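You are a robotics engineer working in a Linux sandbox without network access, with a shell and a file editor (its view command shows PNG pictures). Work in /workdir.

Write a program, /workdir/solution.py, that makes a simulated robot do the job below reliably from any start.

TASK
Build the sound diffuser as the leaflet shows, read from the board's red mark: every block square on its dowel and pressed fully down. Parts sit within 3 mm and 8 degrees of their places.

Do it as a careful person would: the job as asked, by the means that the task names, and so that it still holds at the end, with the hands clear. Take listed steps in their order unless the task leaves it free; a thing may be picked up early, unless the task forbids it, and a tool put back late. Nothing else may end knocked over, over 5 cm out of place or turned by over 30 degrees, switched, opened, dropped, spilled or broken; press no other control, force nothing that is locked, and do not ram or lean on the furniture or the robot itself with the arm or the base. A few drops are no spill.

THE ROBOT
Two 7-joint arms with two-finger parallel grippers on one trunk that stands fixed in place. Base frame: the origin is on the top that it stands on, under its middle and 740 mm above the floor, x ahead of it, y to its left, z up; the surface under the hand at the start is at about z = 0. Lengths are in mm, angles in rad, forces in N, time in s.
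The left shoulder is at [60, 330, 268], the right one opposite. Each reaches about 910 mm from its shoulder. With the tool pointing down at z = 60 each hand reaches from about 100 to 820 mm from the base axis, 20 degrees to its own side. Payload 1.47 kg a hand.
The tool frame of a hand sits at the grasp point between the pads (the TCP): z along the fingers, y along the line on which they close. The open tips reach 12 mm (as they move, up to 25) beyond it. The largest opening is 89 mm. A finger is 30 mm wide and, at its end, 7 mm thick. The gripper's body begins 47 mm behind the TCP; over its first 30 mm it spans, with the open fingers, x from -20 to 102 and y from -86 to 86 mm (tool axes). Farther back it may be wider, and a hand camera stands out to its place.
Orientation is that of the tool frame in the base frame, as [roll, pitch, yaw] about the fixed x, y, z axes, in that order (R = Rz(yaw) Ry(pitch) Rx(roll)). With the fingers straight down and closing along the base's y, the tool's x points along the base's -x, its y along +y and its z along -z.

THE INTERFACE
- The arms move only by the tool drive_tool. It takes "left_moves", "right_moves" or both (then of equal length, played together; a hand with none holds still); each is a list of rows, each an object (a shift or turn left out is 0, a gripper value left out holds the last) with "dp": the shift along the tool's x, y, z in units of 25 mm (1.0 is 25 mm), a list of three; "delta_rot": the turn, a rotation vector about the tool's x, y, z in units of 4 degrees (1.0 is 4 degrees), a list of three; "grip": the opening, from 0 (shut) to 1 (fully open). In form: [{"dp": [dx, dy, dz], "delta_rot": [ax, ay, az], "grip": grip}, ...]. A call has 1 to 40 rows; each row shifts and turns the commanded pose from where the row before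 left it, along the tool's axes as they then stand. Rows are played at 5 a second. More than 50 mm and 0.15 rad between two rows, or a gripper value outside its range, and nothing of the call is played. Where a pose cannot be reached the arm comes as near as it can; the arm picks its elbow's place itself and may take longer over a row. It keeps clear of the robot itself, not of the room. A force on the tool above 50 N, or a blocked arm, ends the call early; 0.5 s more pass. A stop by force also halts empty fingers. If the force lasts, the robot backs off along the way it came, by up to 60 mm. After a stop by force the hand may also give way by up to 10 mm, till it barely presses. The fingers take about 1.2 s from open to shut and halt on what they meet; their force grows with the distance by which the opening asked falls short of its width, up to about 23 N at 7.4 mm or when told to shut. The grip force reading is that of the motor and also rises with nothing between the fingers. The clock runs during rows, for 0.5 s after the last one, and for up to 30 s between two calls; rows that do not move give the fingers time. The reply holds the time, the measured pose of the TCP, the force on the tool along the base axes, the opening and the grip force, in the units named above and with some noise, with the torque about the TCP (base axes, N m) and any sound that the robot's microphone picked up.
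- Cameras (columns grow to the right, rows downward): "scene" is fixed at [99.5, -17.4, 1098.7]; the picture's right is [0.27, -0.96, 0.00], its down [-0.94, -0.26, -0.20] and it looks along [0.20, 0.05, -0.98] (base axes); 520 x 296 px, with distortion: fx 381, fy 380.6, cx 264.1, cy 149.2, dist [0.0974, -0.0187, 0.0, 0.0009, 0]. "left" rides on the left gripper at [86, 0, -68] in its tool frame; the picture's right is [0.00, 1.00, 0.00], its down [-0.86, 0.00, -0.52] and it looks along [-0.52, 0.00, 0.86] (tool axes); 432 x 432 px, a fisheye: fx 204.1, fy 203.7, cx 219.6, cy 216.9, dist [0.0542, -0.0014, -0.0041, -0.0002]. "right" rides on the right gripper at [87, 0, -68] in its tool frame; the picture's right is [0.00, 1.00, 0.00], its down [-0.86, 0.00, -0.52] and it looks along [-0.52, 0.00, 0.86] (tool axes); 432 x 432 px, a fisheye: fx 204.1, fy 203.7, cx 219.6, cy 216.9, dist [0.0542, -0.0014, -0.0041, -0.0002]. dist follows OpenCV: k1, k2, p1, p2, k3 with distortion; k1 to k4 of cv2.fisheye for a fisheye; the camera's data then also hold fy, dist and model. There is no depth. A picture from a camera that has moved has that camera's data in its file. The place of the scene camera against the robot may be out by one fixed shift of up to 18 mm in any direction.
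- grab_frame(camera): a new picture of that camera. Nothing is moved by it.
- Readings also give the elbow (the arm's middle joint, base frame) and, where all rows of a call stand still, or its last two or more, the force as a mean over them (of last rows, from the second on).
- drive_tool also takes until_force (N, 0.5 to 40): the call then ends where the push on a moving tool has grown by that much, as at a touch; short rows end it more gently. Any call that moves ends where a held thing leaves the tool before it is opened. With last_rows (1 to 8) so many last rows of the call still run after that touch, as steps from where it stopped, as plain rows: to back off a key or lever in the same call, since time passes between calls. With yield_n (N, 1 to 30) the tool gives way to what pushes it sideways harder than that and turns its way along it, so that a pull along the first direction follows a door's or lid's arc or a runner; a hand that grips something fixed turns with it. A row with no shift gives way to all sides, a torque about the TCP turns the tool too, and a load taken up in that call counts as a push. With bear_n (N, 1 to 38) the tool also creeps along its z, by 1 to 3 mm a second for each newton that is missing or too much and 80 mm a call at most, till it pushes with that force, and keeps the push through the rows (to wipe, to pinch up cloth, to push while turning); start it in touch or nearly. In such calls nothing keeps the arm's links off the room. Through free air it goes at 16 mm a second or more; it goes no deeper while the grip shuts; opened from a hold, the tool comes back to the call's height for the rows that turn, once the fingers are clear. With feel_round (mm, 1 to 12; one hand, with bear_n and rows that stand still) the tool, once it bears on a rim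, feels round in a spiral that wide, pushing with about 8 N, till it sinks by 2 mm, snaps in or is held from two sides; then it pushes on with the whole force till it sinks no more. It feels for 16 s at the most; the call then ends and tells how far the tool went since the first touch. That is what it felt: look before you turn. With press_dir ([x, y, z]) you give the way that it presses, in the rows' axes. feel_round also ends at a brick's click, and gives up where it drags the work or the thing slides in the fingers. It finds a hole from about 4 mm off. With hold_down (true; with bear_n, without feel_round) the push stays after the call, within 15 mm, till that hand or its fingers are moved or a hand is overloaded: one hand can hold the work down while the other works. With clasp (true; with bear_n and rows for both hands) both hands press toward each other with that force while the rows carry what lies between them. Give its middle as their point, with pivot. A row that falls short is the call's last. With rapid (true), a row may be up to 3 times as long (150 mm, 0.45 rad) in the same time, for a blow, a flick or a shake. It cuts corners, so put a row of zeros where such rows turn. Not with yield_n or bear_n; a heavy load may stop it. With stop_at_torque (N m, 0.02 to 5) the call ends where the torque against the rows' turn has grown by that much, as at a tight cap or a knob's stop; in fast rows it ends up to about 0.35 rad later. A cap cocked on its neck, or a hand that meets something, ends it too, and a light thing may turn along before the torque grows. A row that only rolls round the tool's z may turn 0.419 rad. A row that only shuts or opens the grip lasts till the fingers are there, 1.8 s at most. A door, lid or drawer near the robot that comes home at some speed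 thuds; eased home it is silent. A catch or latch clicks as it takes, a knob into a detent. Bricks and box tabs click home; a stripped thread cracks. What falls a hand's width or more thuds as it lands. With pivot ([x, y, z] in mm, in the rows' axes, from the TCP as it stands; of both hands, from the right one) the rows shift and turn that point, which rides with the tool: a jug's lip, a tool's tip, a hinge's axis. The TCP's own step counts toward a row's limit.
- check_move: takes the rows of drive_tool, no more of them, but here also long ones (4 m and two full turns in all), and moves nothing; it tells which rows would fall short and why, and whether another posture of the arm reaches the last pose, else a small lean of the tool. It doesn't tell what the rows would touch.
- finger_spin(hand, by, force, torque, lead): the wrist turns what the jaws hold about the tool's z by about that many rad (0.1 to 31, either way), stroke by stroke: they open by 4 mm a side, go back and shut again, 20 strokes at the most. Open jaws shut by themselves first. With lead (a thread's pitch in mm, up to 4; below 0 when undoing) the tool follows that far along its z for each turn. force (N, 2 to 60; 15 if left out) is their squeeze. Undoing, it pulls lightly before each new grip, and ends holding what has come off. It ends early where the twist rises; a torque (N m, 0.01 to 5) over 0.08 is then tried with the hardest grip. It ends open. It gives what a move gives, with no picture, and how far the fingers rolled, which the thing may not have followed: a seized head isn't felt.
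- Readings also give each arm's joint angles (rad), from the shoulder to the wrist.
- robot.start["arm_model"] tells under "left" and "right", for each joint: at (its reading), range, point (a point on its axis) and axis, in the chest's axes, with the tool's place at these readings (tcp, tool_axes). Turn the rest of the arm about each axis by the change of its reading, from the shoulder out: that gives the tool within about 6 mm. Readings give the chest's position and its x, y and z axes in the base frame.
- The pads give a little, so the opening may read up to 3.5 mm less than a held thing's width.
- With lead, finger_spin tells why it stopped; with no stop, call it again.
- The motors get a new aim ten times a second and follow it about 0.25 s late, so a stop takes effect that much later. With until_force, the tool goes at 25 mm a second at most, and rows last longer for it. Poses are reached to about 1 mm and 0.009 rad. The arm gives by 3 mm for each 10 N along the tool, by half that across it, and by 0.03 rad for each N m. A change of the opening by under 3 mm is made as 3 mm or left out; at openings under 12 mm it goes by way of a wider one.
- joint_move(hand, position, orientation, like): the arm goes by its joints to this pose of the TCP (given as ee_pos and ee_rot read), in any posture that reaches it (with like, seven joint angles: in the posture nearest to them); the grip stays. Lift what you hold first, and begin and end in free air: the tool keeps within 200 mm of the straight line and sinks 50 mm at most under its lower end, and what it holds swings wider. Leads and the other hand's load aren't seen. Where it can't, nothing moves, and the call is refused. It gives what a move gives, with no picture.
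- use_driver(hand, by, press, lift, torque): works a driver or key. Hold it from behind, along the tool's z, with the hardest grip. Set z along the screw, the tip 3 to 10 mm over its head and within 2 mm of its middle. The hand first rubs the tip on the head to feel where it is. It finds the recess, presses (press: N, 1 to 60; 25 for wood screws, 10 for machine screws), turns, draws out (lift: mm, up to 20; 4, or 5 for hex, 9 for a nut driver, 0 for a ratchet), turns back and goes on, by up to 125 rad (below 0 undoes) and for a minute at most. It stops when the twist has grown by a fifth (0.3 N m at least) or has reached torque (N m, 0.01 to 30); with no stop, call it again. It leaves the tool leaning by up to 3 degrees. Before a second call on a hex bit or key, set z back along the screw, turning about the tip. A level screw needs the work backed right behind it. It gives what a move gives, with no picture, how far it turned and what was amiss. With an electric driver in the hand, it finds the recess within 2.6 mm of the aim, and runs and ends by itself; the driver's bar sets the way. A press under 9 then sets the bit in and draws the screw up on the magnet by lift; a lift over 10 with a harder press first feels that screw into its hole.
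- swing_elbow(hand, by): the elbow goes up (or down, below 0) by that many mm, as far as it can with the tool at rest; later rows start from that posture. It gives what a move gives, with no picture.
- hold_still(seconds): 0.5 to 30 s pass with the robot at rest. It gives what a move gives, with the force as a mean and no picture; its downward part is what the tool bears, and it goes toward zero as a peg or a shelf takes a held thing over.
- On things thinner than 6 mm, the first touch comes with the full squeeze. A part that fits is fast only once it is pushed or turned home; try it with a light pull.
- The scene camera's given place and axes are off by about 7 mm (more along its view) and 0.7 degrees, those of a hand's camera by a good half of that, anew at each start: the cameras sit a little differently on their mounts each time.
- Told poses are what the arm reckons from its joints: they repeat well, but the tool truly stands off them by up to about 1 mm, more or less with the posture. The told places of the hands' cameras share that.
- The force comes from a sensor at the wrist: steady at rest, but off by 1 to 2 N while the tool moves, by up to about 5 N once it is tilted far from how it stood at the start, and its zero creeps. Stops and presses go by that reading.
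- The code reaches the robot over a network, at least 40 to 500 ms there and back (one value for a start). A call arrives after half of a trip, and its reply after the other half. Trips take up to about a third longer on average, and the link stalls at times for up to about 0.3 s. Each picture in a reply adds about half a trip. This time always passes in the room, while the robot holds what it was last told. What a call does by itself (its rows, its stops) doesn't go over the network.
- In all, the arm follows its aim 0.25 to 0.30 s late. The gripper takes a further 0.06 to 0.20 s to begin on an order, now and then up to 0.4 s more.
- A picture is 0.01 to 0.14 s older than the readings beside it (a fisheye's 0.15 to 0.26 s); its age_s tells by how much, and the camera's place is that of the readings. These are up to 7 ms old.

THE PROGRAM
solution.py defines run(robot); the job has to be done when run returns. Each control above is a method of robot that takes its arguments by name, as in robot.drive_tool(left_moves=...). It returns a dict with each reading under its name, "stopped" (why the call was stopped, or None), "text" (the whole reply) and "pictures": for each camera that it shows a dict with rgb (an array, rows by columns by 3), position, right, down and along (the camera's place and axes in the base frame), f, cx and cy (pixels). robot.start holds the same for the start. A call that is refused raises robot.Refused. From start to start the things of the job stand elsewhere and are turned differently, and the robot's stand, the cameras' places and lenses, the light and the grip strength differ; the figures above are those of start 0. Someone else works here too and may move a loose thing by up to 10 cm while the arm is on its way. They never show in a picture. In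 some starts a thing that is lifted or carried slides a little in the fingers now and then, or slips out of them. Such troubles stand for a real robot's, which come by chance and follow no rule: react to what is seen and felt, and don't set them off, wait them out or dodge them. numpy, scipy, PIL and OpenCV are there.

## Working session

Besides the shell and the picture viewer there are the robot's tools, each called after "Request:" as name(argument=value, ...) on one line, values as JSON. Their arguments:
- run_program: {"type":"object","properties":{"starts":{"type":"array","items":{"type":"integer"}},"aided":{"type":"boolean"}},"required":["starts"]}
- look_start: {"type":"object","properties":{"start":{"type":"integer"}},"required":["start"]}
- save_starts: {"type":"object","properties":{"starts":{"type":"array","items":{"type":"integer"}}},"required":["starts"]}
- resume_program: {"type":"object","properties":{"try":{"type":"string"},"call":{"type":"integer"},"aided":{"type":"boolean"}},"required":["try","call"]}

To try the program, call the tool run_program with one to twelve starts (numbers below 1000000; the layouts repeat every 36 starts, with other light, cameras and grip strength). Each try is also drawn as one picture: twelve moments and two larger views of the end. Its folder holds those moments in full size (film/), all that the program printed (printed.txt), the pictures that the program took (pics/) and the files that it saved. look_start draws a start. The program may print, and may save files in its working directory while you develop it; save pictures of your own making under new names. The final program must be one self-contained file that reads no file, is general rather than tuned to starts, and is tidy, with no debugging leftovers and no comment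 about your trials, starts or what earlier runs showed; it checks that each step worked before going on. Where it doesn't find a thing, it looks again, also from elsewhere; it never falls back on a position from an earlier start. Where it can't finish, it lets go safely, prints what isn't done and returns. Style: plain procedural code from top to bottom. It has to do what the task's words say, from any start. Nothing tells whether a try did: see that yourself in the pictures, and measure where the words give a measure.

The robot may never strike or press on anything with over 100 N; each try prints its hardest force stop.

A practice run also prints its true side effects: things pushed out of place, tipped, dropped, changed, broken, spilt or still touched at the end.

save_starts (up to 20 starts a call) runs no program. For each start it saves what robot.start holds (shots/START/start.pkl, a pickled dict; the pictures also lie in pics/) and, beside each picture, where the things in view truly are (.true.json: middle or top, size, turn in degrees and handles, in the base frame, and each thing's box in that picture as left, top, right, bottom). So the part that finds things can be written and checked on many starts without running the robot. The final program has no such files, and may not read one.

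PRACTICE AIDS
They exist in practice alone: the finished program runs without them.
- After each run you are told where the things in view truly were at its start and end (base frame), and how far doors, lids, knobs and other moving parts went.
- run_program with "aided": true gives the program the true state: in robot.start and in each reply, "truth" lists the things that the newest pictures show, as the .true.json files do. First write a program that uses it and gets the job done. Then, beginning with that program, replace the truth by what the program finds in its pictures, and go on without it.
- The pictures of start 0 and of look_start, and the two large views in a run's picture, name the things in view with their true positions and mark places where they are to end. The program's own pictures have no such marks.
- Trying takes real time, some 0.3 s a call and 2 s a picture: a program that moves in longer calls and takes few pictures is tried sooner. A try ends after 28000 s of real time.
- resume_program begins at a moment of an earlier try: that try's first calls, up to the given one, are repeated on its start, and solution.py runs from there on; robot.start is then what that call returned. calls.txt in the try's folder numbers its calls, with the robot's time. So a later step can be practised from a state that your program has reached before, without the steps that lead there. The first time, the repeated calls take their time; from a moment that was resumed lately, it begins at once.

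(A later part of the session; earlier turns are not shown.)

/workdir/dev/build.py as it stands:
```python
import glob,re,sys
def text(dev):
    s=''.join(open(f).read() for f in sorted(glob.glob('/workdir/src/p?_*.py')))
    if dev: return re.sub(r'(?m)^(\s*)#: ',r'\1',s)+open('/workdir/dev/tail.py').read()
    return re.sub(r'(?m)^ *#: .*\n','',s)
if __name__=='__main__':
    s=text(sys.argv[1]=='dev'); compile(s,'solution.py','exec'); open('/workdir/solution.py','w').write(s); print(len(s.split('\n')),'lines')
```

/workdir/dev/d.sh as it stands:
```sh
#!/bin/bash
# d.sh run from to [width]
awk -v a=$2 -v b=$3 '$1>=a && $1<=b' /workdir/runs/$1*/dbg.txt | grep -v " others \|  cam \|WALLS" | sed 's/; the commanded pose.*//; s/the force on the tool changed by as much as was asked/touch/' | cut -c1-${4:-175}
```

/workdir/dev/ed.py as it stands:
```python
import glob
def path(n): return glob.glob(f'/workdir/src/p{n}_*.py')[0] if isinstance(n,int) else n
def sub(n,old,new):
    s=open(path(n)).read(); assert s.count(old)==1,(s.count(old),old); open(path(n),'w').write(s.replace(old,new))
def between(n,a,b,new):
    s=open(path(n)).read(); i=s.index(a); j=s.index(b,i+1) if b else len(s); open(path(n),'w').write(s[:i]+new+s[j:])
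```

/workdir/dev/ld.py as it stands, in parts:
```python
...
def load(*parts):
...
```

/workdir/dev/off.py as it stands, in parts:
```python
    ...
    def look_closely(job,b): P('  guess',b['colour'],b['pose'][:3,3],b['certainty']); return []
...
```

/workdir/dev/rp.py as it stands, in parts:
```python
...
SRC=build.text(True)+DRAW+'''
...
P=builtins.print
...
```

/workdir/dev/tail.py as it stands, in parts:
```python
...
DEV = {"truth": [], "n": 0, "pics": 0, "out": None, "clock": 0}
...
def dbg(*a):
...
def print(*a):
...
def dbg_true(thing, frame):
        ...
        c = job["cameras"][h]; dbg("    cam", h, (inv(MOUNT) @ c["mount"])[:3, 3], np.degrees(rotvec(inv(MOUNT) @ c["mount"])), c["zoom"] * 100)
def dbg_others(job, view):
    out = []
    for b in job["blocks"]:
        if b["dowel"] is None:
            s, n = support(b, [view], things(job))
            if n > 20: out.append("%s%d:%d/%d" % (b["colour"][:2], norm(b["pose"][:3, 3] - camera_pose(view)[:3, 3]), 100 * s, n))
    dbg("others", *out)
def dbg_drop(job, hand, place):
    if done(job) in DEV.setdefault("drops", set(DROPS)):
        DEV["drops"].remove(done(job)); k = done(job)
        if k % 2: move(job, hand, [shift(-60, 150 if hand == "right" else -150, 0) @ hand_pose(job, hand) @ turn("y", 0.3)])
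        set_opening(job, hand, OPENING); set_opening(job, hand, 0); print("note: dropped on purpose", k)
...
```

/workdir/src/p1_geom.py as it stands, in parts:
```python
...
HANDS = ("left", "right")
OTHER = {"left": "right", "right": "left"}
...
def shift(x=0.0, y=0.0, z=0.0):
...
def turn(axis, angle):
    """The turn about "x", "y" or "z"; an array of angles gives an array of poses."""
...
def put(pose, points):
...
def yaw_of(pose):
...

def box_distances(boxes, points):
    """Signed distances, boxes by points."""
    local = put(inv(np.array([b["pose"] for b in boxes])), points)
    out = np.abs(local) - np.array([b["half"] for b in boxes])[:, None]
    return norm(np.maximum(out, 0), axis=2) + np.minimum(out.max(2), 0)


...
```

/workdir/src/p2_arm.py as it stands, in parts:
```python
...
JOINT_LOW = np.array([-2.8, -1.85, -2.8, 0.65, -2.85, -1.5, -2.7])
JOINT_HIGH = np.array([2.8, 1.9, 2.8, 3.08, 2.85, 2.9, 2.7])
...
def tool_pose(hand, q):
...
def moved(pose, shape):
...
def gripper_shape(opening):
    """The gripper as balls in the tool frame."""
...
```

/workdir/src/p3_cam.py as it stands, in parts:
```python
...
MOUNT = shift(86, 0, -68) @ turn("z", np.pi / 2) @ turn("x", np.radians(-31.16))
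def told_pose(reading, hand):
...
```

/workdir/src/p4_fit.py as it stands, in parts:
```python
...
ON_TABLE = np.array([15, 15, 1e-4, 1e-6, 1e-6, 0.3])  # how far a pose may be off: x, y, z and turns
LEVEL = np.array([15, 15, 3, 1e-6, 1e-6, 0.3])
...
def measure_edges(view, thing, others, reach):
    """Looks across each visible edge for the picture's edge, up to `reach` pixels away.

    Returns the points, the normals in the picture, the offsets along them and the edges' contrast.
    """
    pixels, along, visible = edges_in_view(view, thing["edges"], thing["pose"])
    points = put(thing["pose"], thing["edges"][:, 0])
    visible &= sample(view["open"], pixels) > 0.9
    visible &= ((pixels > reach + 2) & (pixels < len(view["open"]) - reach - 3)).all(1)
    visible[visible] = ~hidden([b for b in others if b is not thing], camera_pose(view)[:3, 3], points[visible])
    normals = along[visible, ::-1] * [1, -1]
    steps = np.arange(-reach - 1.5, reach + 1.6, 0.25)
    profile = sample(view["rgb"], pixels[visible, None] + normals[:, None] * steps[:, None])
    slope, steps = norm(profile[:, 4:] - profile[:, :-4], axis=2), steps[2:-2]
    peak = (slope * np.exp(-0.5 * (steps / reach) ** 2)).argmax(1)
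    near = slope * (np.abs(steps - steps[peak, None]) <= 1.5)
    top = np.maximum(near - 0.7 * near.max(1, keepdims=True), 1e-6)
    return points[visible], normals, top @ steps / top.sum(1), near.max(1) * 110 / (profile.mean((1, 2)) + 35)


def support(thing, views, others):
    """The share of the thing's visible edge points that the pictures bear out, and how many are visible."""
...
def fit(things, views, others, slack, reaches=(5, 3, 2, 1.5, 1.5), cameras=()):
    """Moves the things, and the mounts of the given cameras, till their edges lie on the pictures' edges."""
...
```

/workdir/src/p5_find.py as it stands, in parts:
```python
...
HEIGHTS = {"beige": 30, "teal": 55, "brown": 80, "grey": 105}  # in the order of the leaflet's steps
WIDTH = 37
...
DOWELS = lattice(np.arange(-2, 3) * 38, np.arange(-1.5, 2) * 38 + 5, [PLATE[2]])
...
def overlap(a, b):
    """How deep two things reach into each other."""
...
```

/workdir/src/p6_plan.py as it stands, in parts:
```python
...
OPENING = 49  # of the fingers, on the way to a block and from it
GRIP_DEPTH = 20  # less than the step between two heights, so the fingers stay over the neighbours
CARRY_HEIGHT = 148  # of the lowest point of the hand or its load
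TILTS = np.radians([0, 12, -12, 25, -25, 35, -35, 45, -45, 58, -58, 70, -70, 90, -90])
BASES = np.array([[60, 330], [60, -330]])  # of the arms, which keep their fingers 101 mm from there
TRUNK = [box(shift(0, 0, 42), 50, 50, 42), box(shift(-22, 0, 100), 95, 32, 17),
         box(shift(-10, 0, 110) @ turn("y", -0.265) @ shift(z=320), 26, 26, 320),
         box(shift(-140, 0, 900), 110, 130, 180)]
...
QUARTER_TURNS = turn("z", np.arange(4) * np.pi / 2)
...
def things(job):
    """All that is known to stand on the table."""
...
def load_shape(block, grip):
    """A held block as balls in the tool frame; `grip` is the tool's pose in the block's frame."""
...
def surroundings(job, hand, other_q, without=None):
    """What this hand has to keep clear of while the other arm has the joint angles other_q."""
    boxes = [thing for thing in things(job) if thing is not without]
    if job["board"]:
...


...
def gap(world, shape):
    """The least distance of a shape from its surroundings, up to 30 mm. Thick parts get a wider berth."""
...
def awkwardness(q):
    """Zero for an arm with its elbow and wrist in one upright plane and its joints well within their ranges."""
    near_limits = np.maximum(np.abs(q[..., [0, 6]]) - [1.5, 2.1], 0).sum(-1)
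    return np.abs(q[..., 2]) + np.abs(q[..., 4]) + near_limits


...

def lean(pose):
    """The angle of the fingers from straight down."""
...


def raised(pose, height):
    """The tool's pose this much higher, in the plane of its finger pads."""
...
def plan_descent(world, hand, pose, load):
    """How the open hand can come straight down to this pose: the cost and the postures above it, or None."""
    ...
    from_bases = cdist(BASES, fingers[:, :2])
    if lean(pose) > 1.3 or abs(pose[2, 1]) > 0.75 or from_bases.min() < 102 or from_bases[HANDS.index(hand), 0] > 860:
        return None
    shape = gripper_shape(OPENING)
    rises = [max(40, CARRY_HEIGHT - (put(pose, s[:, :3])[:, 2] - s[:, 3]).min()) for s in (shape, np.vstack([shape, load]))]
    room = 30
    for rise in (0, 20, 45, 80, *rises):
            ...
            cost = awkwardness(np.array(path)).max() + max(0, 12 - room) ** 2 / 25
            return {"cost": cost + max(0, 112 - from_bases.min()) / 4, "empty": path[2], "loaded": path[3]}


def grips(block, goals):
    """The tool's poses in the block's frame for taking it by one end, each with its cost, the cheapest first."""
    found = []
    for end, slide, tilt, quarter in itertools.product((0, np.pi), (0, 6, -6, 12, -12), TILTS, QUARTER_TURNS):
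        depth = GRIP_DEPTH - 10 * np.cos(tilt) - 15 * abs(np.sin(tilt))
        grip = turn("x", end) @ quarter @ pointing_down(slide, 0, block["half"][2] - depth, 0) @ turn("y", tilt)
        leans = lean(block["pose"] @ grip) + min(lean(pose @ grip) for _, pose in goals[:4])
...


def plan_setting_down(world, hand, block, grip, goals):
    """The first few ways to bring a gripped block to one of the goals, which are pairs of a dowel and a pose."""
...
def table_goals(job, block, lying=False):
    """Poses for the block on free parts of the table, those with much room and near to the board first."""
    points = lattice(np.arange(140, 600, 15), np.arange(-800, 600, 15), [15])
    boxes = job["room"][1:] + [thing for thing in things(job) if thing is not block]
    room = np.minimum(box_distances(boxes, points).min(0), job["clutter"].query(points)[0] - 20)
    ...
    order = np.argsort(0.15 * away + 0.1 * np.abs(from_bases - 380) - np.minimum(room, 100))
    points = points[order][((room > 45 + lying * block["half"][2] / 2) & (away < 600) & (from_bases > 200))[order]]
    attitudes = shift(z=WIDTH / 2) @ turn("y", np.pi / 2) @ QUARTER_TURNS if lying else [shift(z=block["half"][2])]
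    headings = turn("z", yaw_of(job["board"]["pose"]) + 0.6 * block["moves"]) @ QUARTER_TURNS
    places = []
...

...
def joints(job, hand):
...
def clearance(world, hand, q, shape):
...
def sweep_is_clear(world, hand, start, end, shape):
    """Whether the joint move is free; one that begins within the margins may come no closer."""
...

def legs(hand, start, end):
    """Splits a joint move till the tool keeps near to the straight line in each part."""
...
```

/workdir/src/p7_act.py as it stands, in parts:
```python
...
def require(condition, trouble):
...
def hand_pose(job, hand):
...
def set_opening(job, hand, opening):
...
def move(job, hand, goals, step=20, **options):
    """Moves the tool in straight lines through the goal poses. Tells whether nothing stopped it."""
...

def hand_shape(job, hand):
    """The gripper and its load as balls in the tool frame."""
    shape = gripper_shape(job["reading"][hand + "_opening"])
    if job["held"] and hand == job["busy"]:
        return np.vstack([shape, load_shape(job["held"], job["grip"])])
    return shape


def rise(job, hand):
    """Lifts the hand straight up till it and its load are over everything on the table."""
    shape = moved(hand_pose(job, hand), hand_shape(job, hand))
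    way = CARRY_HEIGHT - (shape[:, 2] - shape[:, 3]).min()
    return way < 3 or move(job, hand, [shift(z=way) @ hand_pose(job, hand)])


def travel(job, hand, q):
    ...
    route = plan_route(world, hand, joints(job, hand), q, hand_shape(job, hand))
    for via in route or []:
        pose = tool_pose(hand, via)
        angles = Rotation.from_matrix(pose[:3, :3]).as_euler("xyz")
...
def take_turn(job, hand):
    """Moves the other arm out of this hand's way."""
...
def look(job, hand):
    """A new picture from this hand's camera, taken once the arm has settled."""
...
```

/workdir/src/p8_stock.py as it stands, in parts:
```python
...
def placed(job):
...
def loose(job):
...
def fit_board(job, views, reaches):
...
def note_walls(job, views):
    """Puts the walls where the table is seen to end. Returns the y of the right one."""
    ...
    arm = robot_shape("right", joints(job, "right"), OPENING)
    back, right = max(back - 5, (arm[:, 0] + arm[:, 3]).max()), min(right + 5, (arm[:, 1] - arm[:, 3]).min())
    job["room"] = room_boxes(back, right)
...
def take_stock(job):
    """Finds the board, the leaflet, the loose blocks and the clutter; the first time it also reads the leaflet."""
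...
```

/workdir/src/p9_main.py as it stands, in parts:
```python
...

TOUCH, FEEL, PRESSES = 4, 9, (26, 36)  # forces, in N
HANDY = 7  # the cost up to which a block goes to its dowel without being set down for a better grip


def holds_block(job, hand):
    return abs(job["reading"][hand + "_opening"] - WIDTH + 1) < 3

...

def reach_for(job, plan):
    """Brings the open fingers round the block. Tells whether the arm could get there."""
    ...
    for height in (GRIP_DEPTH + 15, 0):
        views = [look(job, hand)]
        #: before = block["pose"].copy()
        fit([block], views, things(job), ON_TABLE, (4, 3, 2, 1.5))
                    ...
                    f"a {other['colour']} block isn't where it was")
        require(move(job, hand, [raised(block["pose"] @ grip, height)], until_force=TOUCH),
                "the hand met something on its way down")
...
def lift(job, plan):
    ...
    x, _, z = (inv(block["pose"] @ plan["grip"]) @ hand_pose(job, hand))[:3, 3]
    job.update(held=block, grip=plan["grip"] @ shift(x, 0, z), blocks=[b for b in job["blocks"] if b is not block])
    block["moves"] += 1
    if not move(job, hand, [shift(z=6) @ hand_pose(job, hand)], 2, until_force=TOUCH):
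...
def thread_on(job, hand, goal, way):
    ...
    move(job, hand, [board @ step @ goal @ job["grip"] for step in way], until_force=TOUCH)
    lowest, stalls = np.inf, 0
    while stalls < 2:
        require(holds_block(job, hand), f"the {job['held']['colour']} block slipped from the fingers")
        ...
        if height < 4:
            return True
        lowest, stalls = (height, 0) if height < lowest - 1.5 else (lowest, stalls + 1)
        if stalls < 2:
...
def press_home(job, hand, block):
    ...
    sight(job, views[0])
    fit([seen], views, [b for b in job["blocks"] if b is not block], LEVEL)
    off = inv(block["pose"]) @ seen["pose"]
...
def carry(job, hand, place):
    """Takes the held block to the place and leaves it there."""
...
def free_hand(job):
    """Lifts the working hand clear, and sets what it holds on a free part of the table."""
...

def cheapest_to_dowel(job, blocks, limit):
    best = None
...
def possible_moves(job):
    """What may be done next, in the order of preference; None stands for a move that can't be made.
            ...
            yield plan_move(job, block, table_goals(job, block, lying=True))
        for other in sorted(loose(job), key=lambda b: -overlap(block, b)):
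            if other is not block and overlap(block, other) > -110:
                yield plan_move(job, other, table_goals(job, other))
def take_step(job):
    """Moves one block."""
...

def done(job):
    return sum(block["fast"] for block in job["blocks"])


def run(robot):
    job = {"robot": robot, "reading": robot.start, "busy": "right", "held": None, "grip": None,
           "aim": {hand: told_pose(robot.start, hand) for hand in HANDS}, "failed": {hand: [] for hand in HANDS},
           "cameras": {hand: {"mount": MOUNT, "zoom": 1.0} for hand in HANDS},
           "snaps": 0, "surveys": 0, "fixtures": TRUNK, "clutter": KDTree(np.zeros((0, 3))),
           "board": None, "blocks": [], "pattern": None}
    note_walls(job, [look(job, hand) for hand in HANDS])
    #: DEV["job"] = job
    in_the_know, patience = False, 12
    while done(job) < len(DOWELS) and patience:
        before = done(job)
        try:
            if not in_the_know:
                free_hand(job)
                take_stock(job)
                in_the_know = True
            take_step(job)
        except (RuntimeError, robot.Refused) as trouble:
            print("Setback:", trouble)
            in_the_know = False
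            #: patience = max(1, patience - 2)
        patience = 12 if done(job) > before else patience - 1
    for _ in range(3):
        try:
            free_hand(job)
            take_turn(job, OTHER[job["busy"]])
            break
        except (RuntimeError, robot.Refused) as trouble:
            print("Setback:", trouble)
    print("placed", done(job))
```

```bash
cd /workdir/dev; cat > q12.py <<'E'
from rp import *
exec(SRC)
job=pickle.load(open('/workdir/dev/job55b.pkl','rb'))
b=loose(job)[0]; P(b['pose'],b['moves'],job['clutter'].n,[len(v) for v in job['failed'].values()])
G=table_goals(job,b); P(len(G),[g[1][:2,3] for g in G[::4]])
for h in HANDS:
  w=surroundings(job,h,job['rest'][OTHER[h]],b)
  for c,g in grips(b,G)[:60]:
    p=plan_descent(w,h,b['pose']@g,load_shape(b,g))
    if p: P(h,'%.1f'%c,g[:3,3],round(np.degrees(lean(b['pose']@g))),round(np.degrees(lean(G[0][1]@g))),p and round(p['cost'],1),len(plan_setting_down(w,h,b,g,G)))
for p in possible_moves(job): P(p and (p['cost'],p['hand'],p['place']['goal'][:3,3]))
E
timeout 570 python3 q12.py 2>&1 | tail -40; ./d.sh 018_start55 949 974 250
```

```text
[[ -0.94  -0.02   0.35 380.37]
 [  0.35   0.     0.94 -43.59]
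 [ -0.02   1.     0.    18.77]
 [  0.     0.     0.     1.  ]] 0 8753 [5, 1]
40 [array([305., -95.]), array([410., 295.]), array([230., -80.]), array([ 380., -110.]), array([335., 310.]), array([155., -65.]), array([425., 370.]), array([ 410., -185.]), array([260., 325.]), array([ 335., -170.])]
left 5.6 [ -0.    14.27 -47.5 ] 1 90 0.3 0
left 5.6 [ -0.    14.27 -47.5 ] 1 90 0.4 0
right 5.6 [ -0.    14.27 -47.5 ] 1 90 0.8 0
right 5.6 [ -0.    14.27 -47.5 ] 1 90 0.3 0
None
None
None
None
(np.float64(0.7961501742687014), 'right', array([305. , -95. ,  18.5]))
949 p206 1627s move left [265.60 -67.20 170.93] err [0.50 0.40 0.37] [-0.00 0.00 0.00] F (0.50 0.50 0.00) False
949 p206 1627s PLAN grey [304.97 -94.54 20.00] right 20.35 [13.41 0.00 54.90] cost 8.92 to None [305.00 -95.00 52.50]
950 p206 1630s travel left [447.37 274.15 285.43] [0.05 -0.30 0.09 2.18 -0.00 1.26 0.24] dq 0.00 None
951 p206 1633s travel left [269.01 545.21 380.00] [-0.80 -0.58 0.00 2.13 0.00 1.59 0.00] dq 0.03 None
953 p206 1637s travel right [531.85 -333.36 510.30] [0.10 -0.48 0.02 2.03 -0.45 0.89 1.27] dq 0.04 None
954 p206 1639s travel right [259.66 -63.40 174.71] [1.18 -0.36 -0.04 2.57 -0.43 1.03 1.98] dq 0.05 None
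955 p206 1639s   text: every row is in reach
957 p207 1641s refit grey [304.72 -94.66] d [-0.25 -0.12] 0.00 cert 0.58 (1.00 62) true None
958 p207 1646s move right [259.47 -63.43 68.08] err [-0.27 0.03 0.22] [-0.07 -0.01 0.24] F (1.80 -1.50 -0.80) False
960 p208 1647s refit grey [304.42 -94.74] d [-0.30 -0.07] -0.00 cert 0.57 (1.00 62) true None
961 p208 1650s move right [258.98 -63.79 33.08] err [-0.18 0.39 -0.38] [-0.07 -0.01 -0.16] F (1.50 -1.70 -0.90) False
962 p208 1651s closed 37.10 (1.30 -1.70 -0.40)
963 p208 1653s move right [258.70 -63.40 38.80] err [-0.10 -0.30 -0.50] [0.15 0.03 0.04] F (1.60 -1.50 -1.60) False
964 p208 1655s move right [258.60 -63.70 181.61] err [-0.20 -0.20 -0.11] [0.24 0.04 -0.05] F (1.70 -1.60 -1.70) False
965 p208 1658s   text: the right forearm leant on something, up to 19 N | stops so far: 1 | stopped (right hand): the arm was blocked
965 p208 1658s travel right [318.41 -95.05 257.40] [0.39 0.44 0.02 1.65 0.47 2.18 0.44] dq 1.21 stopped (right hand): the arm was blocked
965 p208 1658s PRINT Setback: the right arm stopped on its way: stopped (right hand): the arm was blocked
967 p208 1661s   text: stops so far: 1
967 p208 1661s move right [271.60 -77.60 205.23] err [-0.20 0.30 0.17] [0.00 -0.00 0.00] F (1.30 -1.50 -1.70) False
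968 p208 1664s   text: the right forearm leant on something, up to 29 N | stops so far: 1
968 p208 1664s travel right [315.87 -87.62 257.85] [0.66 0.61 0.03 1.37 0.11 2.38 0.13] dq 0.04 None
970 p209 1665s grip d [0.14 0.38 0.28] [0.01 -0.65 -0.21] cert 0.61 (0.98 62) False
971 p209 1673s   text: stops so far: 1 | stopped in row 13 (right hand): touch
971 p209 1673s move right [315.21 -87.40 104.22] err [-0.01 -0.50 4.68] [-0.10 0.19 0.26] F (1.20 -2.00 0.00) True
972 p209 1674s   text: stops so far: 1
973 p209 1676s   text: stops so far: 1
973 p209 1676s move right [315.10 -87.90 223.91] err [-0.10 -0.30 -0.11] [0.06 -0.10 0.00] F (1.30 -2.20 -0.40) False
974 p209 1679s   text: stops so far: 1
974 p209 1679s travel right [360.00 -330.00 380.00] [0.00 -0.58 0.00 2.13 0.00 1.59 0.00] dq 0.00 None
974 p209 1679s PRINT placed 19
```

```bash
cd /workdir/dev; cat > q12.py <<'E'
from rp import *
exec(SRC)
job=pickle.load(open('/workdir/dev/job55b.pkl','rb'))
b=loose(job)[0]
pts=job['clutter'].data; d=box_distances([b],pts)[0]; P(pts[d<80][:20], (d<80).sum())
G=table_goals(job,b)
P(job['board']['pose'])
for h in HANDS:
  w=surroundings(job,h,job['rest'][OTHER[h]],b)
  for c,g in grips(b,G)[:44]:
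    pose=b['pose']@g
    if abs(pose[2,1])>0.5: continue
    sh=gripper_shape(OPENING)
    gs=[gap(w,moved(raised(pose,r),sh)) for r in (0,20,45,80)]
    m=moved(pose,sh); D=box_distances(w['boxes'],m[:,:3])-1.2*m[:,3]; k,j=np.unravel_index(D.argmin(),D.shape)
    P(h,'%.1f'%c,g[:3,3],round(np.degrees(lean(pose))),round(np.degrees(lean(G[0][1]@g))),np.array(gs),k,sh[j],bool(plan_descent(w,h,pose,load_shape(b,g))))
E
timeout 570 python3 q12.py 2>&1 | tail -70
```

```text
[] 0
[[ -0.97  -0.23  -0.   273.61]
 [  0.23  -0.97   0.   114.36]
 [ -0.     0.     1.    11.13]
 [  0.     0.     0.     1.  ]]
left 5.5 [-0.    0.   56.77] 90 0 [-44.8  -24.8  -16.58   0.17] 0 [-40.   0. -92.  20.] False
left 5.5 [ 0.   -0.   56.77] 90 0 [-92.84 -72.84 -47.84 -12.84] 0 [ 88.   0. -76.  20.] False
left 5.5 [ 0.    2.97 59.36] 78 12 [-72.1  -52.1  -27.1    0.63] 0 [ 88.   0. -76.  20.] False
left 5.5 [-0.    2.97 59.36] 78 12 [-21.81 -16.26 -13.29   0.63] 0 [-40.   0. -92.  20.] False
left 5.5 [ 0.    6.03 60.84] 65 25 [-46.35 -26.35  -2.23   2.84] 0 [ 88.   0. -76.  20.] False
left 5.5 [-0.    6.03 60.84] 65 25 [-16.49 -16.79  -2.23   2.84] 22 [  0.    62.5  -55.13  11.  ] False
left 5.5 [ 0.    8.19 60.99] 55 35 [-25.04 -14.02  -1.36   6.02] 0 [ 88.   0. -76.  20.] False
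left 5.5 [-0.    8.19 60.99] 55 35 [-17.2  -14.02  -1.36   6.02] 22 [  0.    62.5  -55.13  11.  ] False
left 5.5 [ 0.   10.09 60.27] 45 45 [-18.17  -9.78  -4.04   8.04] 22 [  0.   -62.5  -55.13  11.  ] False
left 5.5 [-0.   10.09 60.27] 45 45 [-18.17  -9.78  -4.04   8.04] 22 [  0.    62.5  -55.13  11.  ] False
left 5.5 [ 0.   12.1  58.08] 32 58 [-16.05 -11.14  -5.68  10.4 ] 22 [  0.   -58.5  -49.63  11.  ] False
left 5.5 [-0.   12.1  58.08] 32 58 [-16.05 -11.14  -5.68  10.4 ] 22 [  0.    58.5  -49.63  11.  ] False
left 5.5 [ 0.   13.41 54.9 ] 20 70 [-17.97 -16.7   -4.34  11.93] 27 [  0.   -62.5  -55.13  11.  ] False
left 5.5 [ 0.   13.41 54.9 ] 20 70 [-17.97 -16.7   -4.34  11.93] 27 [  0.    62.5  -55.13  11.  ] False
left 5.6 [ 0.   14.27 47.5 ] 1 90 [-19.36 -16.86  -3.35  11.89] 27 [  0.   -62.5  -55.13  11.  ] False
left 5.6 [ 0.   14.27 47.5 ] 1 90 [-19.36 -16.86  -3.35  11.89] 27 [  0.    62.5  -55.13  11.  ] False
left 5.6 [ -0.    14.27 -47.5 ] 1 90 [ 9.43 29.43 30.   30.  ] 0 [15.   31.23 22.37  0.5 ] True
left 5.6 [ -0.    14.27 -47.5 ] 1 90 [ 9.43 29.43 30.   30.  ] 0 [-15.   -31.23  22.37   0.5 ] True
left 7.0 [-0.   -2.97 59.36] 102 12 [-68.71 -48.71 -23.71  -6.89] 0 [ -40.    0. -105.   20.] False
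left 7.0 [ 0.   -2.97 59.36] 102 12 [-111.78  -91.78  -66.78  -31.78] 0 [ 88.   0. -86.  20.] False
left 7.5 [-0.    6.   56.77] 90 0 [-38.8  -18.8  -16.67   0.38] 0 [-40.   0. -92.  20.] False
left 7.5 [ 0.   -6.   56.77] 90 0 [-98.84 -78.84 -53.84 -18.84] 0 [ 88.   0. -76.  20.] False
left 7.5 [-0.   -6.   56.77] 90 0 [-50.8  -30.8  -16.49  -0.08] 0 [-40.   0. -92.  20.] False
left 7.5 [ 0.    6.   56.77] 90 0 [-86.84 -66.84 -41.84  -6.84] 0 [ 88.   0. -76.  20.] False
left 7.5 [ 0.   -3.03 59.36] 78 12 [-78.1  -58.1  -33.1    0.48] 0 [ 88.   0. -76.  20.] False
left 7.5 [-0.    8.97 59.36] 78 12 [-16.05 -16.35  -7.5    0.83] 22 [  0.    62.5  -55.13  11.  ] False
left 7.5 [ 0.    8.97 59.36] 78 12 [-66.1  -46.1  -21.1    0.83] 0 [ 88.   0. -76.  20.] False
left 7.5 [-0.   -3.03 59.36] 78 12 [-27.81 -16.17 -16.54   0.48] 0 [-40.   0. -92.  20.] False
left 7.5 [ 0.    0.03 60.84] 65 25 [-52.35 -32.35  -7.35   1.19] 0 [ 88.   0. -76.  20.] False
left 7.5 [-0.   12.03 60.84] 65 25 [-16.58 -16.37  -0.78   5.31] 22 [  0.    62.5  -55.13  11.  ] False
right 5.5 [-0.    0.   56.77] 90 0 [-44.8  -24.8  -16.58   0.17] 0 [-40.   0. -92.  20.] False
right 5.5 [ 0.   -0.   56.77] 90 0 [-92.84 -72.84 -47.84 -12.84] 0 [ 88.   0. -76.  20.] False
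right 5.5 [ 0.    2.97 59.36] 78 12 [-72.1  -52.1  -27.1    0.63] 0 [ 88.   0. -76.  20.] False
right 5.5 [-0.    2.97 59.36] 78 12 [-21.81 -16.26 -13.29   0.63] 0 [-40.   0. -92.  20.] False
right 5.5 [ 0.    6.03 60.84] 65 25 [-46.35 -26.35  -2.23   2.84] 0 [ 88.   0. -76.  20.] False
right 5.5 [-0.    6.03 60.84] 65 25 [-16.49 -16.79  -2.23   2.84] 22 [  0.    62.5  -55.13  11.  ] False
right 5.5 [ 0.    8.19 60.99] 55 35 [-25.04 -14.02  -1.36   6.02] 0 [ 88.   0. -76.  20.] False
right 5.5 [-0.    8.19 60.99] 55 35 [-17.2  -14.02  -1.36   6.02] 22 [  0.    62.5  -55.13  11.  ] False
right 5.5 [ 0.   10.09 60.27] 45 45 [-18.17  -9.78  -4.04   8.04] 22 [  0.   -62.5  -55.13  11.  ] False
right 5.5 [-0.   10.09 60.27] 45 45 [-18.17  -9.78  -4.04   8.04] 22 [  0.    62.5  -55.13  11.  ] False
right 5.5 [ 0.   12.1  58.08] 32 58 [-16.05 -11.14  -5.68  10.4 ] 22 [  0.   -58.5  -49.63  11.  ] False
right 5.5 [-0.   12.1  58.08] 32 58 [-16.05 -11.14  -5.68  10.4 ] 22 [  0.    58.5  -49.63  11.  ] False
right 5.5 [ 0.   13.41 54.9 ] 20 70 [-17.97 -16.7   -4.34  11.93] 27 [  0.   -62.5  -55.13  11.  ] False
right 5.5 [ 0.   13.41 54.9 ] 20 70 [-17.97 -16.7   -4.34  11.93] 27 [  0.    62.5  -55.13  11.  ] False
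right 5.6 [ 0.   14.27 47.5 ] 1 90 [-19.36 -16.86  -3.35  11.89] 27 [  0.   -62.5  -55.13  11.  ] False
right 5.6 [ 0.   14.27 47.5 ] 1 90 [-19.36 -16.86  -3.35  11.89] 27 [  0.    62.5  -55.13  11.  ] False
right 5.6 [ -0.    14.27 -47.5 ] 1 90 [ 9.43 29.43 30.   30.  ] 0 [15.   31.23 22.37  0.5 ] True
right 5.6 [ -0.    14.27 -47.5 ] 1 90 [ 9.43 29.43 30.   30.  ] 0 [-15.   -31.23  22.37   0.5 ] True
right 7.0 [-0.   -2.97 59.36] 102 12 [-68.71 -48.71 -23.71  -6.89] 0 [ -40.    0. -105.   20.] False
right 7.0 [ 0.   -2.97 59.36] 102 12 [-111.78  -91.78  -66.78  -31.78] 0 [ 88.   0. -86.  20.] False
right 7.5 [-0.    6.   56.77] 90 0 [-38.8  -18.8  -16.67   0.38] 0 [-40.   0. -92.  20.] False
right 7.5 [ 0.   -6.   56.77] 90 0 [-98.84 -78.84 -53.84 -18.84] 0 [ 88.   0. -76.  20.] False
right 7.5 [-0.   -6.   56.77] 90 0 [-50.8  -30.8  -16.49  -0.08] 0 [-40.   0. -92.  20.] False
right 7.5 [ 0.    6.   56.77] 90 0 [-86.84 -66.84 -41.84  -6.84] 0 [ 88.   0. -76.  20.] False
right 7.5 [ 0.   -3.03 59.36] 78 12 [-78.1  -58.1  -33.1    0.48] 0 [ 88.   0. -76.  20.] False
right 7.5 [-0.    8.97 59.36] 78 12 [-16.05 -16.35  -7.5    0.83] 22 [  0.    62.5  -55.13  11.  ] False
right 7.5 [ 0.    8.97 59.36] 78 12 [-66.1  -46.1  -21.1    0.83] 0 [ 88.   0. -76.  20.] False
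right 7.5 [-0.   -3.03 59.36] 78 12 [-27.81 -16.17 -16.54   0.48] 0 [-40.   0. -92.  20.] False
right 7.5 [ 0.    0.03 60.84] 65 25 [-52.35 -32.35  -7.35   1.19] 0 [ 88.   0. -76.  20.] False
right 7.5 [-0.   12.03 60.84] 65 25 [-16.58 -16.37  -0.78   5.31] 22 [  0.    62.5  -55.13  11.  ] False
```

```bash
cd /workdir/runs; python3 - <<'E'
import glob,re
for d in sorted(glob.glob('018_*')):
    L=open(d+'/dbg.txt').read().split('\n')
    n=0; low=[]
    for l in L:
        if ' others ' in l:
            for c,dist,s,k in re.findall(r'([a-z]{2})(\d+):(\d+)/(\d+)',l):
                n+=1
                if int(s)<25 and int(k)>=35: low.append('%s:%s%s:%s/%s'%(l.split()[0],c,dist,s,k))
    print(d,n,' '.join(low)[:900])
    print('   ',[ (l.split()[0],l.split('Setback:')[1][:28]) for l in L if 'Setback' in l])
E
```

```text
018_start36 258 100:be152:7/54 100:br187:2/36 169:br170:14/55 250:br583:14/61 250:br443:6/64 306:te261:7/40 306:br368:21/57 625:gr247:23/117 625:gr290:17/62 628:gr229:21/117 628:gr275:21/46
    [('100', " a beige block isn't where i"), ('169', " a brown block isn't where i"), ('250', " a brown block isn't where i")]
018_start37 198 85:br109:21/79 113:te161:0/64 113:br256:10/83 214:br158:18/102
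    [('113', " a teal block isn't where it")]
018_start38 65 83:gr285:17/51
    [('172', ' there is no free way for th'), ('174', ' there is no free way for th'), ('176', ' there is no free way for th'), ('178', ' there is no free way for th'), ('180', ' there is no free way for th'), ('182', ' there is no free way for th'), ('184', ' there is no free way for th')]
018_start39 189 297:br441:15/60 297:br596:14/47 338:br421:2/48 338:br579:0/55 338:gr326:5/35 470:br158:18/86
    [('297', " a brown block isn't where i"), ('338', " a brown block isn't where i")]
018_start40 180 73:te223:15/64
    []
018_start41 60 58:te118:20/64 141:br186:19/67
    []
018_start47 209 207:gr130:18/43
    []
018_start48 119 104:be157:5/54 193:be170:10/69 235:be167:14/69
    [('104', " a beige block isn't where i"), ('193', " a beige block isn't where i"), ('235', " a beige block isn't where i"), ('362', ' there is no free way for th'), ('364', ' there is no free way for th'), ('366', ' there is no free way for th'), ('368', ' there is no free way for th'), ('370', ' there is no free way for th'), ('372', ' there is no free way for th'), ('374', ' there is no free way for th')]
018_start55 241 62:be140:11/54 261:br306:15/38 540:gr138:13/86
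    [('62', " a beige block isn't where i"), ('139', ' the left hand stopped on it'), ('444', ' the left hand stopped on it'), ('540', " a grey block isn't where it"), ('776', ' the left hand stopped on it'), ('851', ' the left hand stopped on it'), ('965', ' the right arm stopped on it')]
018_start57 208 179:gr107:23/56 315:br271:2/37
    []
018_start59 189 265:gr156:12/70 333:gr367:4/49
    [('265', " a grey block isn't where it"), ('444', ' the right hand stopped on i'), ('654', ' the left hand stopped on it'), ('718', ' there is no free way for th')]
018_start63 59 
    []
```

```bash
cd /workdir/dev; cat > e_a.py <<'E'
from ed import *
sub(6,'''BASES = np.array([[60, 330], [60, -330]])  # of the arms, which keep their fingers 101 mm from there
''','''BASES = np.array([[60, 330], [60, -330]])  # of the arms
NEAREST, FARTHEST = 106.5, 860  # that the fingers get from a base
''')
sub(6,'''    if lean(pose) > 1.3 or abs(pose[2, 1]) > 0.75 or from_bases.min() < 102 or from_bases[HANDS.index(hand), 0] > 860:
        return None
    shape = gripper_shape(OPENING)
    rises = [max(40, CARRY_HEIGHT - (put(pose, s[:, :3])[:, 2] - s[:, 3]).min()) for s in (shape, np.vstack([shape, load]))]
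''','''    in_reach = from_bases.min() > NEAREST and from_bases[HANDS.index(hand)].min() < FARTHEST
    if not in_reach or lean(pose) > 1.3 or abs(pose[2, 1]) > 0.75:
        return None
    shape = gripper_shape(OPENING)
    rises = [max(40, CARRY_HEIGHT - lowest(pose, s)) for s in (shape, np.vstack([shape, load]))]
''')
sub(6,'''max(0, 112 - from_bases.min()) / 4''','''max(0, NEAREST + 10 - from_bases.min()) / 4''')
sub(6,'''def lean(pose):''','''def lowest(pose, shape):
    return (put(pose, shape[:, :3])[:, 2] - shape[:, 3]).min()


def lean(pose):''')
sub(7,'''    shape = moved(hand_pose(job, hand), hand_shape(job, hand))
    way = CARRY_HEIGHT - (shape[:, 2] - shape[:, 3]).min()
''','''    way = CARRY_HEIGHT - lowest(hand_pose(job, hand), hand_shape(job, hand))
''')
sub(9,'''    lowest, stalls = np.inf, 0
''','''    deepest, stalls = np.inf, 0
''')
sub(9,'''        lowest, stalls = (height, 0) if height < lowest - 1.5 else (lowest, stalls + 1)''','''        deepest, stalls = (height, 0) if height < deepest - 1.5 else (deepest, stalls + 1)''')
sub(6,'''TILTS = np''','''SLIDES = (0, 6, -6, 12, -12, 18, -18, 22, -22)  # of the fingers from a block's middle
TILTS = np''')
sub(6,'''itertools.product((0, np.pi), (0, 6, -6, 12, -12), TILTS, QUARTER_TURNS):
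        depth = GRIP_DEPTH - 10 * np.cos(tilt) - 15 * abs(np.sin(tilt))
''','''itertools.product((0, np.pi), SLIDES, TILTS, QUARTER_TURNS):
        depth = GRIP_DEPTH - 10 * np.cos(tilt) - 15 * abs(np.sin(tilt)) + 4 * (abs(slide) > 15)
''')
sub(6,'''    near_limits = np.maximum(np.abs(q[..., [0, 6]]) - [1.5, 2.1], 0).sum(-1)
''','''    near_limits = np.maximum(np.abs(q[..., [0, 4, 6]]) - [1.5, 1.5, 2.1], 0) @ [1, 2, 1]
''')
between(6,'''    points = points[order][((room''','''    headings =''','''    points = points[order][((room > (90 if lying else 45)) & (away < 600) & (from_bases > 200))[order]]
    half = block["half"][2]
    attitudes = shift(-half / 2, 0, WIDTH / 2) @ turn("y", np.pi / 2) @ QUARTER_TURNS if lying else [shift(z=half)]
''')
between(6,'def legs(',None,'''def legs(hand, start, end, loaded):
    """Splits a joint move till, in each part, the tool keeps near to the straight line and hardly tips its load."""
    poses = np.array([tool_pose(hand, q) for q in np.linspace(start, end, 9)])
    way, up = poses[:, :3, 3], poses[:, 2, :3]
    strays = norm(way - np.linspace(way[0], way[-1], 9), axis=1).max() > 140
    sinks = way[:, 2].min() < way[[0, -1], 2].min() - 30
    tips = loaded and norm(up - up[0], axis=1).max() > 0.24
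    if strays or sinks or tips:
        return legs(hand, start, (start + end) / 2, loaded) + legs(hand, (start + end) / 2, end, loaded)
    return [end]


def plan_route(world, hand, start, end, shape):
    """Postures that lead from start to end through free air; none if there is no way."""
    if sweep_is_clear(world, hand, start, end, shape):
        return [start, end]
    chance = np.random.default_rng(0)
    from_start, to_end = [], []
    for k in range(150):
        via = start + chance.uniform(0, 1, 7) * (end - start) + chance.normal(0, 0.1 + k / 300, 7)
        via = np.clip(via - [0, 0.25, 0, 0.1, 0, 0, 0], JOINT_LOW, JOINT_HIGH)
        pose = tool_pose(hand, via)
        if pose[0, 3] < 0 or lean(pose) > 1.4 or clearance(world, hand, via, shape) < 10:
            continue
        if sweep_is_clear(world, hand, start, via, shape):
            from_start.append(via)
        if sweep_is_clear(world, hand, end, via, shape):
            to_end.append(via)
        for a, b in itertools.product(from_start[::-1], to_end[::-1]):
            if (a is via or b is via) and sweep_is_clear(world, hand, a, b, shape):
                return [start, a, end] if a is b else [start, a, b, end]
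    return []


''')
sub(7,'''    for via in route or []:
''','''    for via in [via for a, b in zip(route, route[1:]) for via in legs(hand, a, b, is_loaded(job, hand))]:
''')
sub(7,'''def hand_shape(job, hand):''','''def is_loaded(job, hand):
    return job["held"] is not None and hand == job["busy"]


def hand_shape(job, hand):''')
sub(7,'''    if job["held"] and hand == job["busy"]:
        return np.vstack([shape, load_shape(job["held"], job["grip"])])
    return shape
''','''    return np.vstack([shape, load_shape(job["held"], job["grip"])]) if is_loaded(job, hand) else shape
''')
sub(7,'''< 0.05:
        return True''','''< 0.07:
        return True''')
sub(8,'max(back - 5,','max(back - 15,'); sub(8,'min(right + 5,','min(right + 15,')
between(9,'''        views = [look(job, hand)]
        #: before = block''','''        require(move(job, hand, [raised''','''        confirm(job, block, [look(job, hand)])
''')
sub(9,'''def reach_for(job, plan):''','''def confirm(job, block, views):
    """Measures the block anew, and checks that it and its neighbours are still there."""
    #: before = block["pose"].copy()
    fit([block], views, things(job), ON_TABLE, (4, 3, 2, 1.5))
    share, count = support(block, views, things(job))
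    #: dbg("refit", block["colour"], block["pose"][:2, 3], "d", block["pose"][:2, 3] - before[:2, 3], np.degrees(yaw_of(inv(before) @ block["pose"])), "support", share, count, "true", dbg_true(block, views[0]["tool"]))
    require(share > 0.45 or count < 8, f"the {block['colour']} block isn't where it was")
    for other in loose(job):
        if other is not block and overlap(block, other) > -90:
            seen, rest = dict(other), [thing for thing in things(job) if thing is not other]
            fit([seen], views, rest, ON_TABLE, (4, 3, 2))
            share, count = support(seen, views, rest)
            #: dbg("others", other["colour"], share, count)
            require(share > 0.25 or count < 50, f"a {other['colour']} block isn't where it was")


def reach_for(job, plan):''')
between('/workdir/dev/tail.py','def dbg_others','def dbg_drop','')
E
python3 e_a.py && python3 build.py dev && (timeout 560 python3 off.py 018_start41 018_start63 018_start38 > /tmp/o1.txt 2>&1 & timeout 560 python3 off.py 018_start48 018_start59 018_start55 018_start47 > /tmp/o2.txt 2>&1; wait; cat /tmp/o1.txt /tmp/o2.txt)
```

```text
1484 lines
018_start41 20 [0.28 0.33 0.36 0.36] 5s
   beige [ 123. -255.] right 25 [28.  0.] 14.6 None [ 185. -680.] 0s
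018_start63 20 [0.3  0.31 0.32 0.33] 4s
   beige [ 162. -328.] right 35 [26.  0.] 14.4 None [170. 130.] 1s
018_start38 20 [0.32 0.32 0.35 0.37] 5s
   beige [ 197. -247.] right 12 [ 0. -3.] 4.3 18 [ 368. -216.] 1s
   brown [161. 232.] left 25 [-6. -0.] 4.3 16 [ 292. -216.] 1s
  guess beige [227.26 250.84  14.09] 0.27363373834955657
018_start48 20 [0.27 0.29 0.37 0.4 ] 9s
   beige [228. 250.] left 7 [-0.  3.] 8.3 None [320. 385.] 3s
018_start59 20 [0.27 0.3  0.31 0.35] 5s
   teal [ 163. -305.] right 25 [6. 0.] 5.5 17 [ 329. -115.] 0s
  guess grey [ 366.7  -113.29   52.97] 0.482567488796682
018_start55 20 [0.26 0.3  0.32 0.32] 11s
   beige [516. 362.] left 0 [-6.  0.] 5.3 18 [194. 108.] 1s
   teal [164. 381.] left 0 [22.  0.] 16.0 None [275. -65.] 1s
018_start47 20 [0.28 0.31 0.31 0.31] 4s
   teal [ 86. 417.] left 25 [24.  0.] 9.7 None [350. 265.] 1s
```

```bash
cd /workdir/dev; cat > e_b.py <<'E'
from ed import *
between(9,'def free_hand(job):','# ---------------------------------------------------------------- the job','''def back_off(job):
    """Lifts the working hand clear, with open fingers unless it holds a block."""
    hand = job["busy"]
    job["reading"] = job["robot"].hold_still(seconds=1)
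    if not (job["held"] and holds_block(job, hand)):
        job["held"] = None
        set_opening(job, hand, max(OPENING, job["reading"][hand + "_opening"]))
    require(rise(job, hand), f"the {hand} hand stopped on its way up")


def set_aside(job):
    """Sets the held block on a free part of the table."""
    hand, block = job["busy"], job["held"]
    block["moves"] += 1
    take_turn(job, hand)
    world = surroundings(job, hand, joints(job, OTHER[hand]))
    goals = table_goals(job, block) + table_goals(job, block, lying=True)
    places = plan_setting_down(world, hand, block, job["grip"], goals)
    require(places, f"there is no room to set the {block['colour']} block down")
    carry(job, hand, min(places, key=lambda place: place["cost"]))


''')
E
grep -n '"busy"' ../src/*.py | cut -c1-170
```

```text
../src/p6_plan.py:160:        cost += 0.3 * (hand != job["busy"])
../src/p7_act.py:52:    return job["held"] is not None and hand == job["busy"]
../src/p7_act.py:91:    job["busy"] = hand
../src/p8_stock.py:59:    for hand in (job["busy"], OTHER[job["busy"]]):
../src/p9_main.py:199:    hand, block = job["busy"], job["held"]
../src/p9_main.py:270:    job = {"robot": robot, "reading": robot.start, "busy": "right", "held": None, "grip": None,
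../src/p9_main.py:294:            take_turn(job, OTHER[job["busy"]])
```

```bash
cd /workdir/dev; cat > e_b.py <<'E'
from ed import *
between(9,'def free_hand(job):','# ---------------------------------------------------------------- the job','''def back_off(job):
    """Lifts the hands clear, with open fingers unless they hold a block."""
    job["reading"] = job["robot"].hold_still(seconds=1)
    if job["held"] and not holds_block(job, job["holder"]):
        job["held"] = None
    for hand in HANDS:
        if not is_loaded(job, hand):
            set_opening(job, hand, max(OPENING, job["reading"][hand + "_opening"]))
        rise(job, hand)


def set_aside(job):
    """Sets the held block on a free part of the table."""
    hand, block = job["holder"], job["held"]
    block["moves"] += 1
    take_turn(job, hand)
    world = surroundings(job, hand, joints(job, OTHER[hand]))
    goals = table_goals(job, block) + table_goals(job, block, lying=True)
    places = plan_setting_down(world, hand, block, job["grip"], goals)
    require(places, f"there is no room to set the {block['colour']} block down")
    carry(job, hand, min(places, key=lambda place: place["cost"]))


''')
sub(7,'hand == job["busy"]','hand == job["holder"]')
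sub(7,'''    return way < 3 or move(job, hand, [shift(z=way) @ hand_pose(job, hand)])
''','''    if way > 3:
        require(move(job, hand, [shift(z=way) @ hand_pose(job, hand)]), f"the {hand} hand stopped on its way up")
''')
s=open(path(9)).read().replace('''require(rise(job, hand), f"the {hand} hand stopped on its way up")''','rise(job, hand)'); open(path(9),'w').write(s)
sub(9,'''    job.update(held=block, grip=plan["grip"] @ shift(x, 0, z), blocks=[b for b in job["blocks"] if b is not block])
''','''    job.update(held=block, holder=hand, grip=plan["grip"] @ shift(x, 0, z), blocks=all_but(block, job["blocks"]))
''')
sub(1,'''def box_distances(''','''def all_but(one, boxes):
    return [other for other in boxes if other is not one]


def box_distances(''')
sub(4,'[b for b in others if b is not thing]','all_but(thing, others)')
sub(6,'[thing for thing in things(job) if thing is not without]','all_but(without, things(job))')
sub(6,'[thing for thing in things(job) if thing is not block]','all_but(block, things(job))')
sub(9,'[thing for thing in things(job) if thing is not other]','all_but(other, things(job))')
sub(9,'''    for other in loose(job):
        if other is not block and overlap(block, other) > -90:''','''    for other in all_but(block, loose(job)):
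        if overlap(block, other) > -90:''')
sub(9,'''    fit([seen], views, [b for b in job["blocks"] if b is not block], LEVEL)''','''    fit([seen], views, all_but(block, job["blocks"]), LEVEL)''')
sub(9,'''sorted(loose(job), key=lambda b: -overlap(block, b)):
            if other is not block and overlap''','''sorted(all_but(block, loose(job)), key=lambda b: -overlap(block, b)):
            if overlap''')
between(9,'def done(job):',None,'''def done(job):
    return sum(block["fast"] for block in job["blocks"])


def inspect(job):
    """Looks at the finished diffuser from all round; a block that isn't seen in its place no longer counts."""
    views = look_closely(job, job["board"])
    fit_board(job, views, (4, 3, 2, 1.5))
    for block in placed(job):
        share, count = support(block, views, job["blocks"])
        #: dbg("INSPECT", len(views), block["colour"], block["dowel"], share, count)
        block["fast"] = share > 0.1 or count < 30


def withdraw(job):
    """Lets go of what is still held, and moves both arms away from the work."""
    back_off(job)
    if job["held"]:
        set_aside(job)
    for hand in (OTHER[job["busy"]], job["busy"]):
        take_turn(job, hand)


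def report(job):
    if done(job) == len(DOWELS):
        print("The diffuser is built: each block is pressed home on its dowel.")
    for colour in HEIGHTS:
        count = 5 - sum(block["fast"] and block["colour"] == colour for block in job["blocks"])
        if count:
            print(f"Not done: {count} of the {colour} blocks.")


def run(robot):
    job = {"robot": robot, "reading": robot.start, "busy": "right", "held": None, "holder": None, "grip": None,
           "aim": {hand: told_pose(robot.start, hand) for hand in HANDS}, "failed": {hand: [] for hand in HANDS},
           "cameras": {hand: {"mount": MOUNT, "zoom": 1.0} for hand in HANDS},
           "snaps": 0, "surveys": 0, "fixtures": TRUNK, "clutter": KDTree(np.zeros((0, 3))),
           "board": None, "blocks": [], "pattern": None}
    note_walls(job, [look(job, hand) for hand in HANDS])
    #: DEV["job"] = job
    up_to_date, patience, most = False, PATIENCE, 0
    while done(job) < len(DOWELS) and patience > 0:
        try:
            if not up_to_date:
                back_off(job)
                take_stock(job)
            up_to_date = not job["held"]
            if job["held"]:
                set_aside(job)
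            else:
                take_step(job)
            if done(job) == len(DOWELS):
                inspect(job)
        except (RuntimeError, robot.Refused) as trouble:
            print("Setback:", trouble)
            up_to_date, patience = False, patience - 2
        patience, most = (PATIENCE, done(job)) if done(job) > most else (patience - 1, most)
    for _ in range(3):
        try:
            withdraw(job)
            break
        except (RuntimeError, robot.Refused) as trouble:
            print("Setback:", trouble)
    report(job)
''')
sub(9,'''def cheapest_to_dowel(''','''HANDY = 7  # the cost up to which a block goes to its dowel without being set down for a better grip
PATIENCE = 30  # steps without a further block in place; one that fails counts as three


def cheapest_to_dowel(''')
sub(9,'''# forces, in N
HANDY = 7  # the cost up to which a block goes to its dowel without being set down for a better grip
''','''# forces, in N
''')
E
python3 e_b.py && python3 build.py dev
```

```text
1526 lines
```

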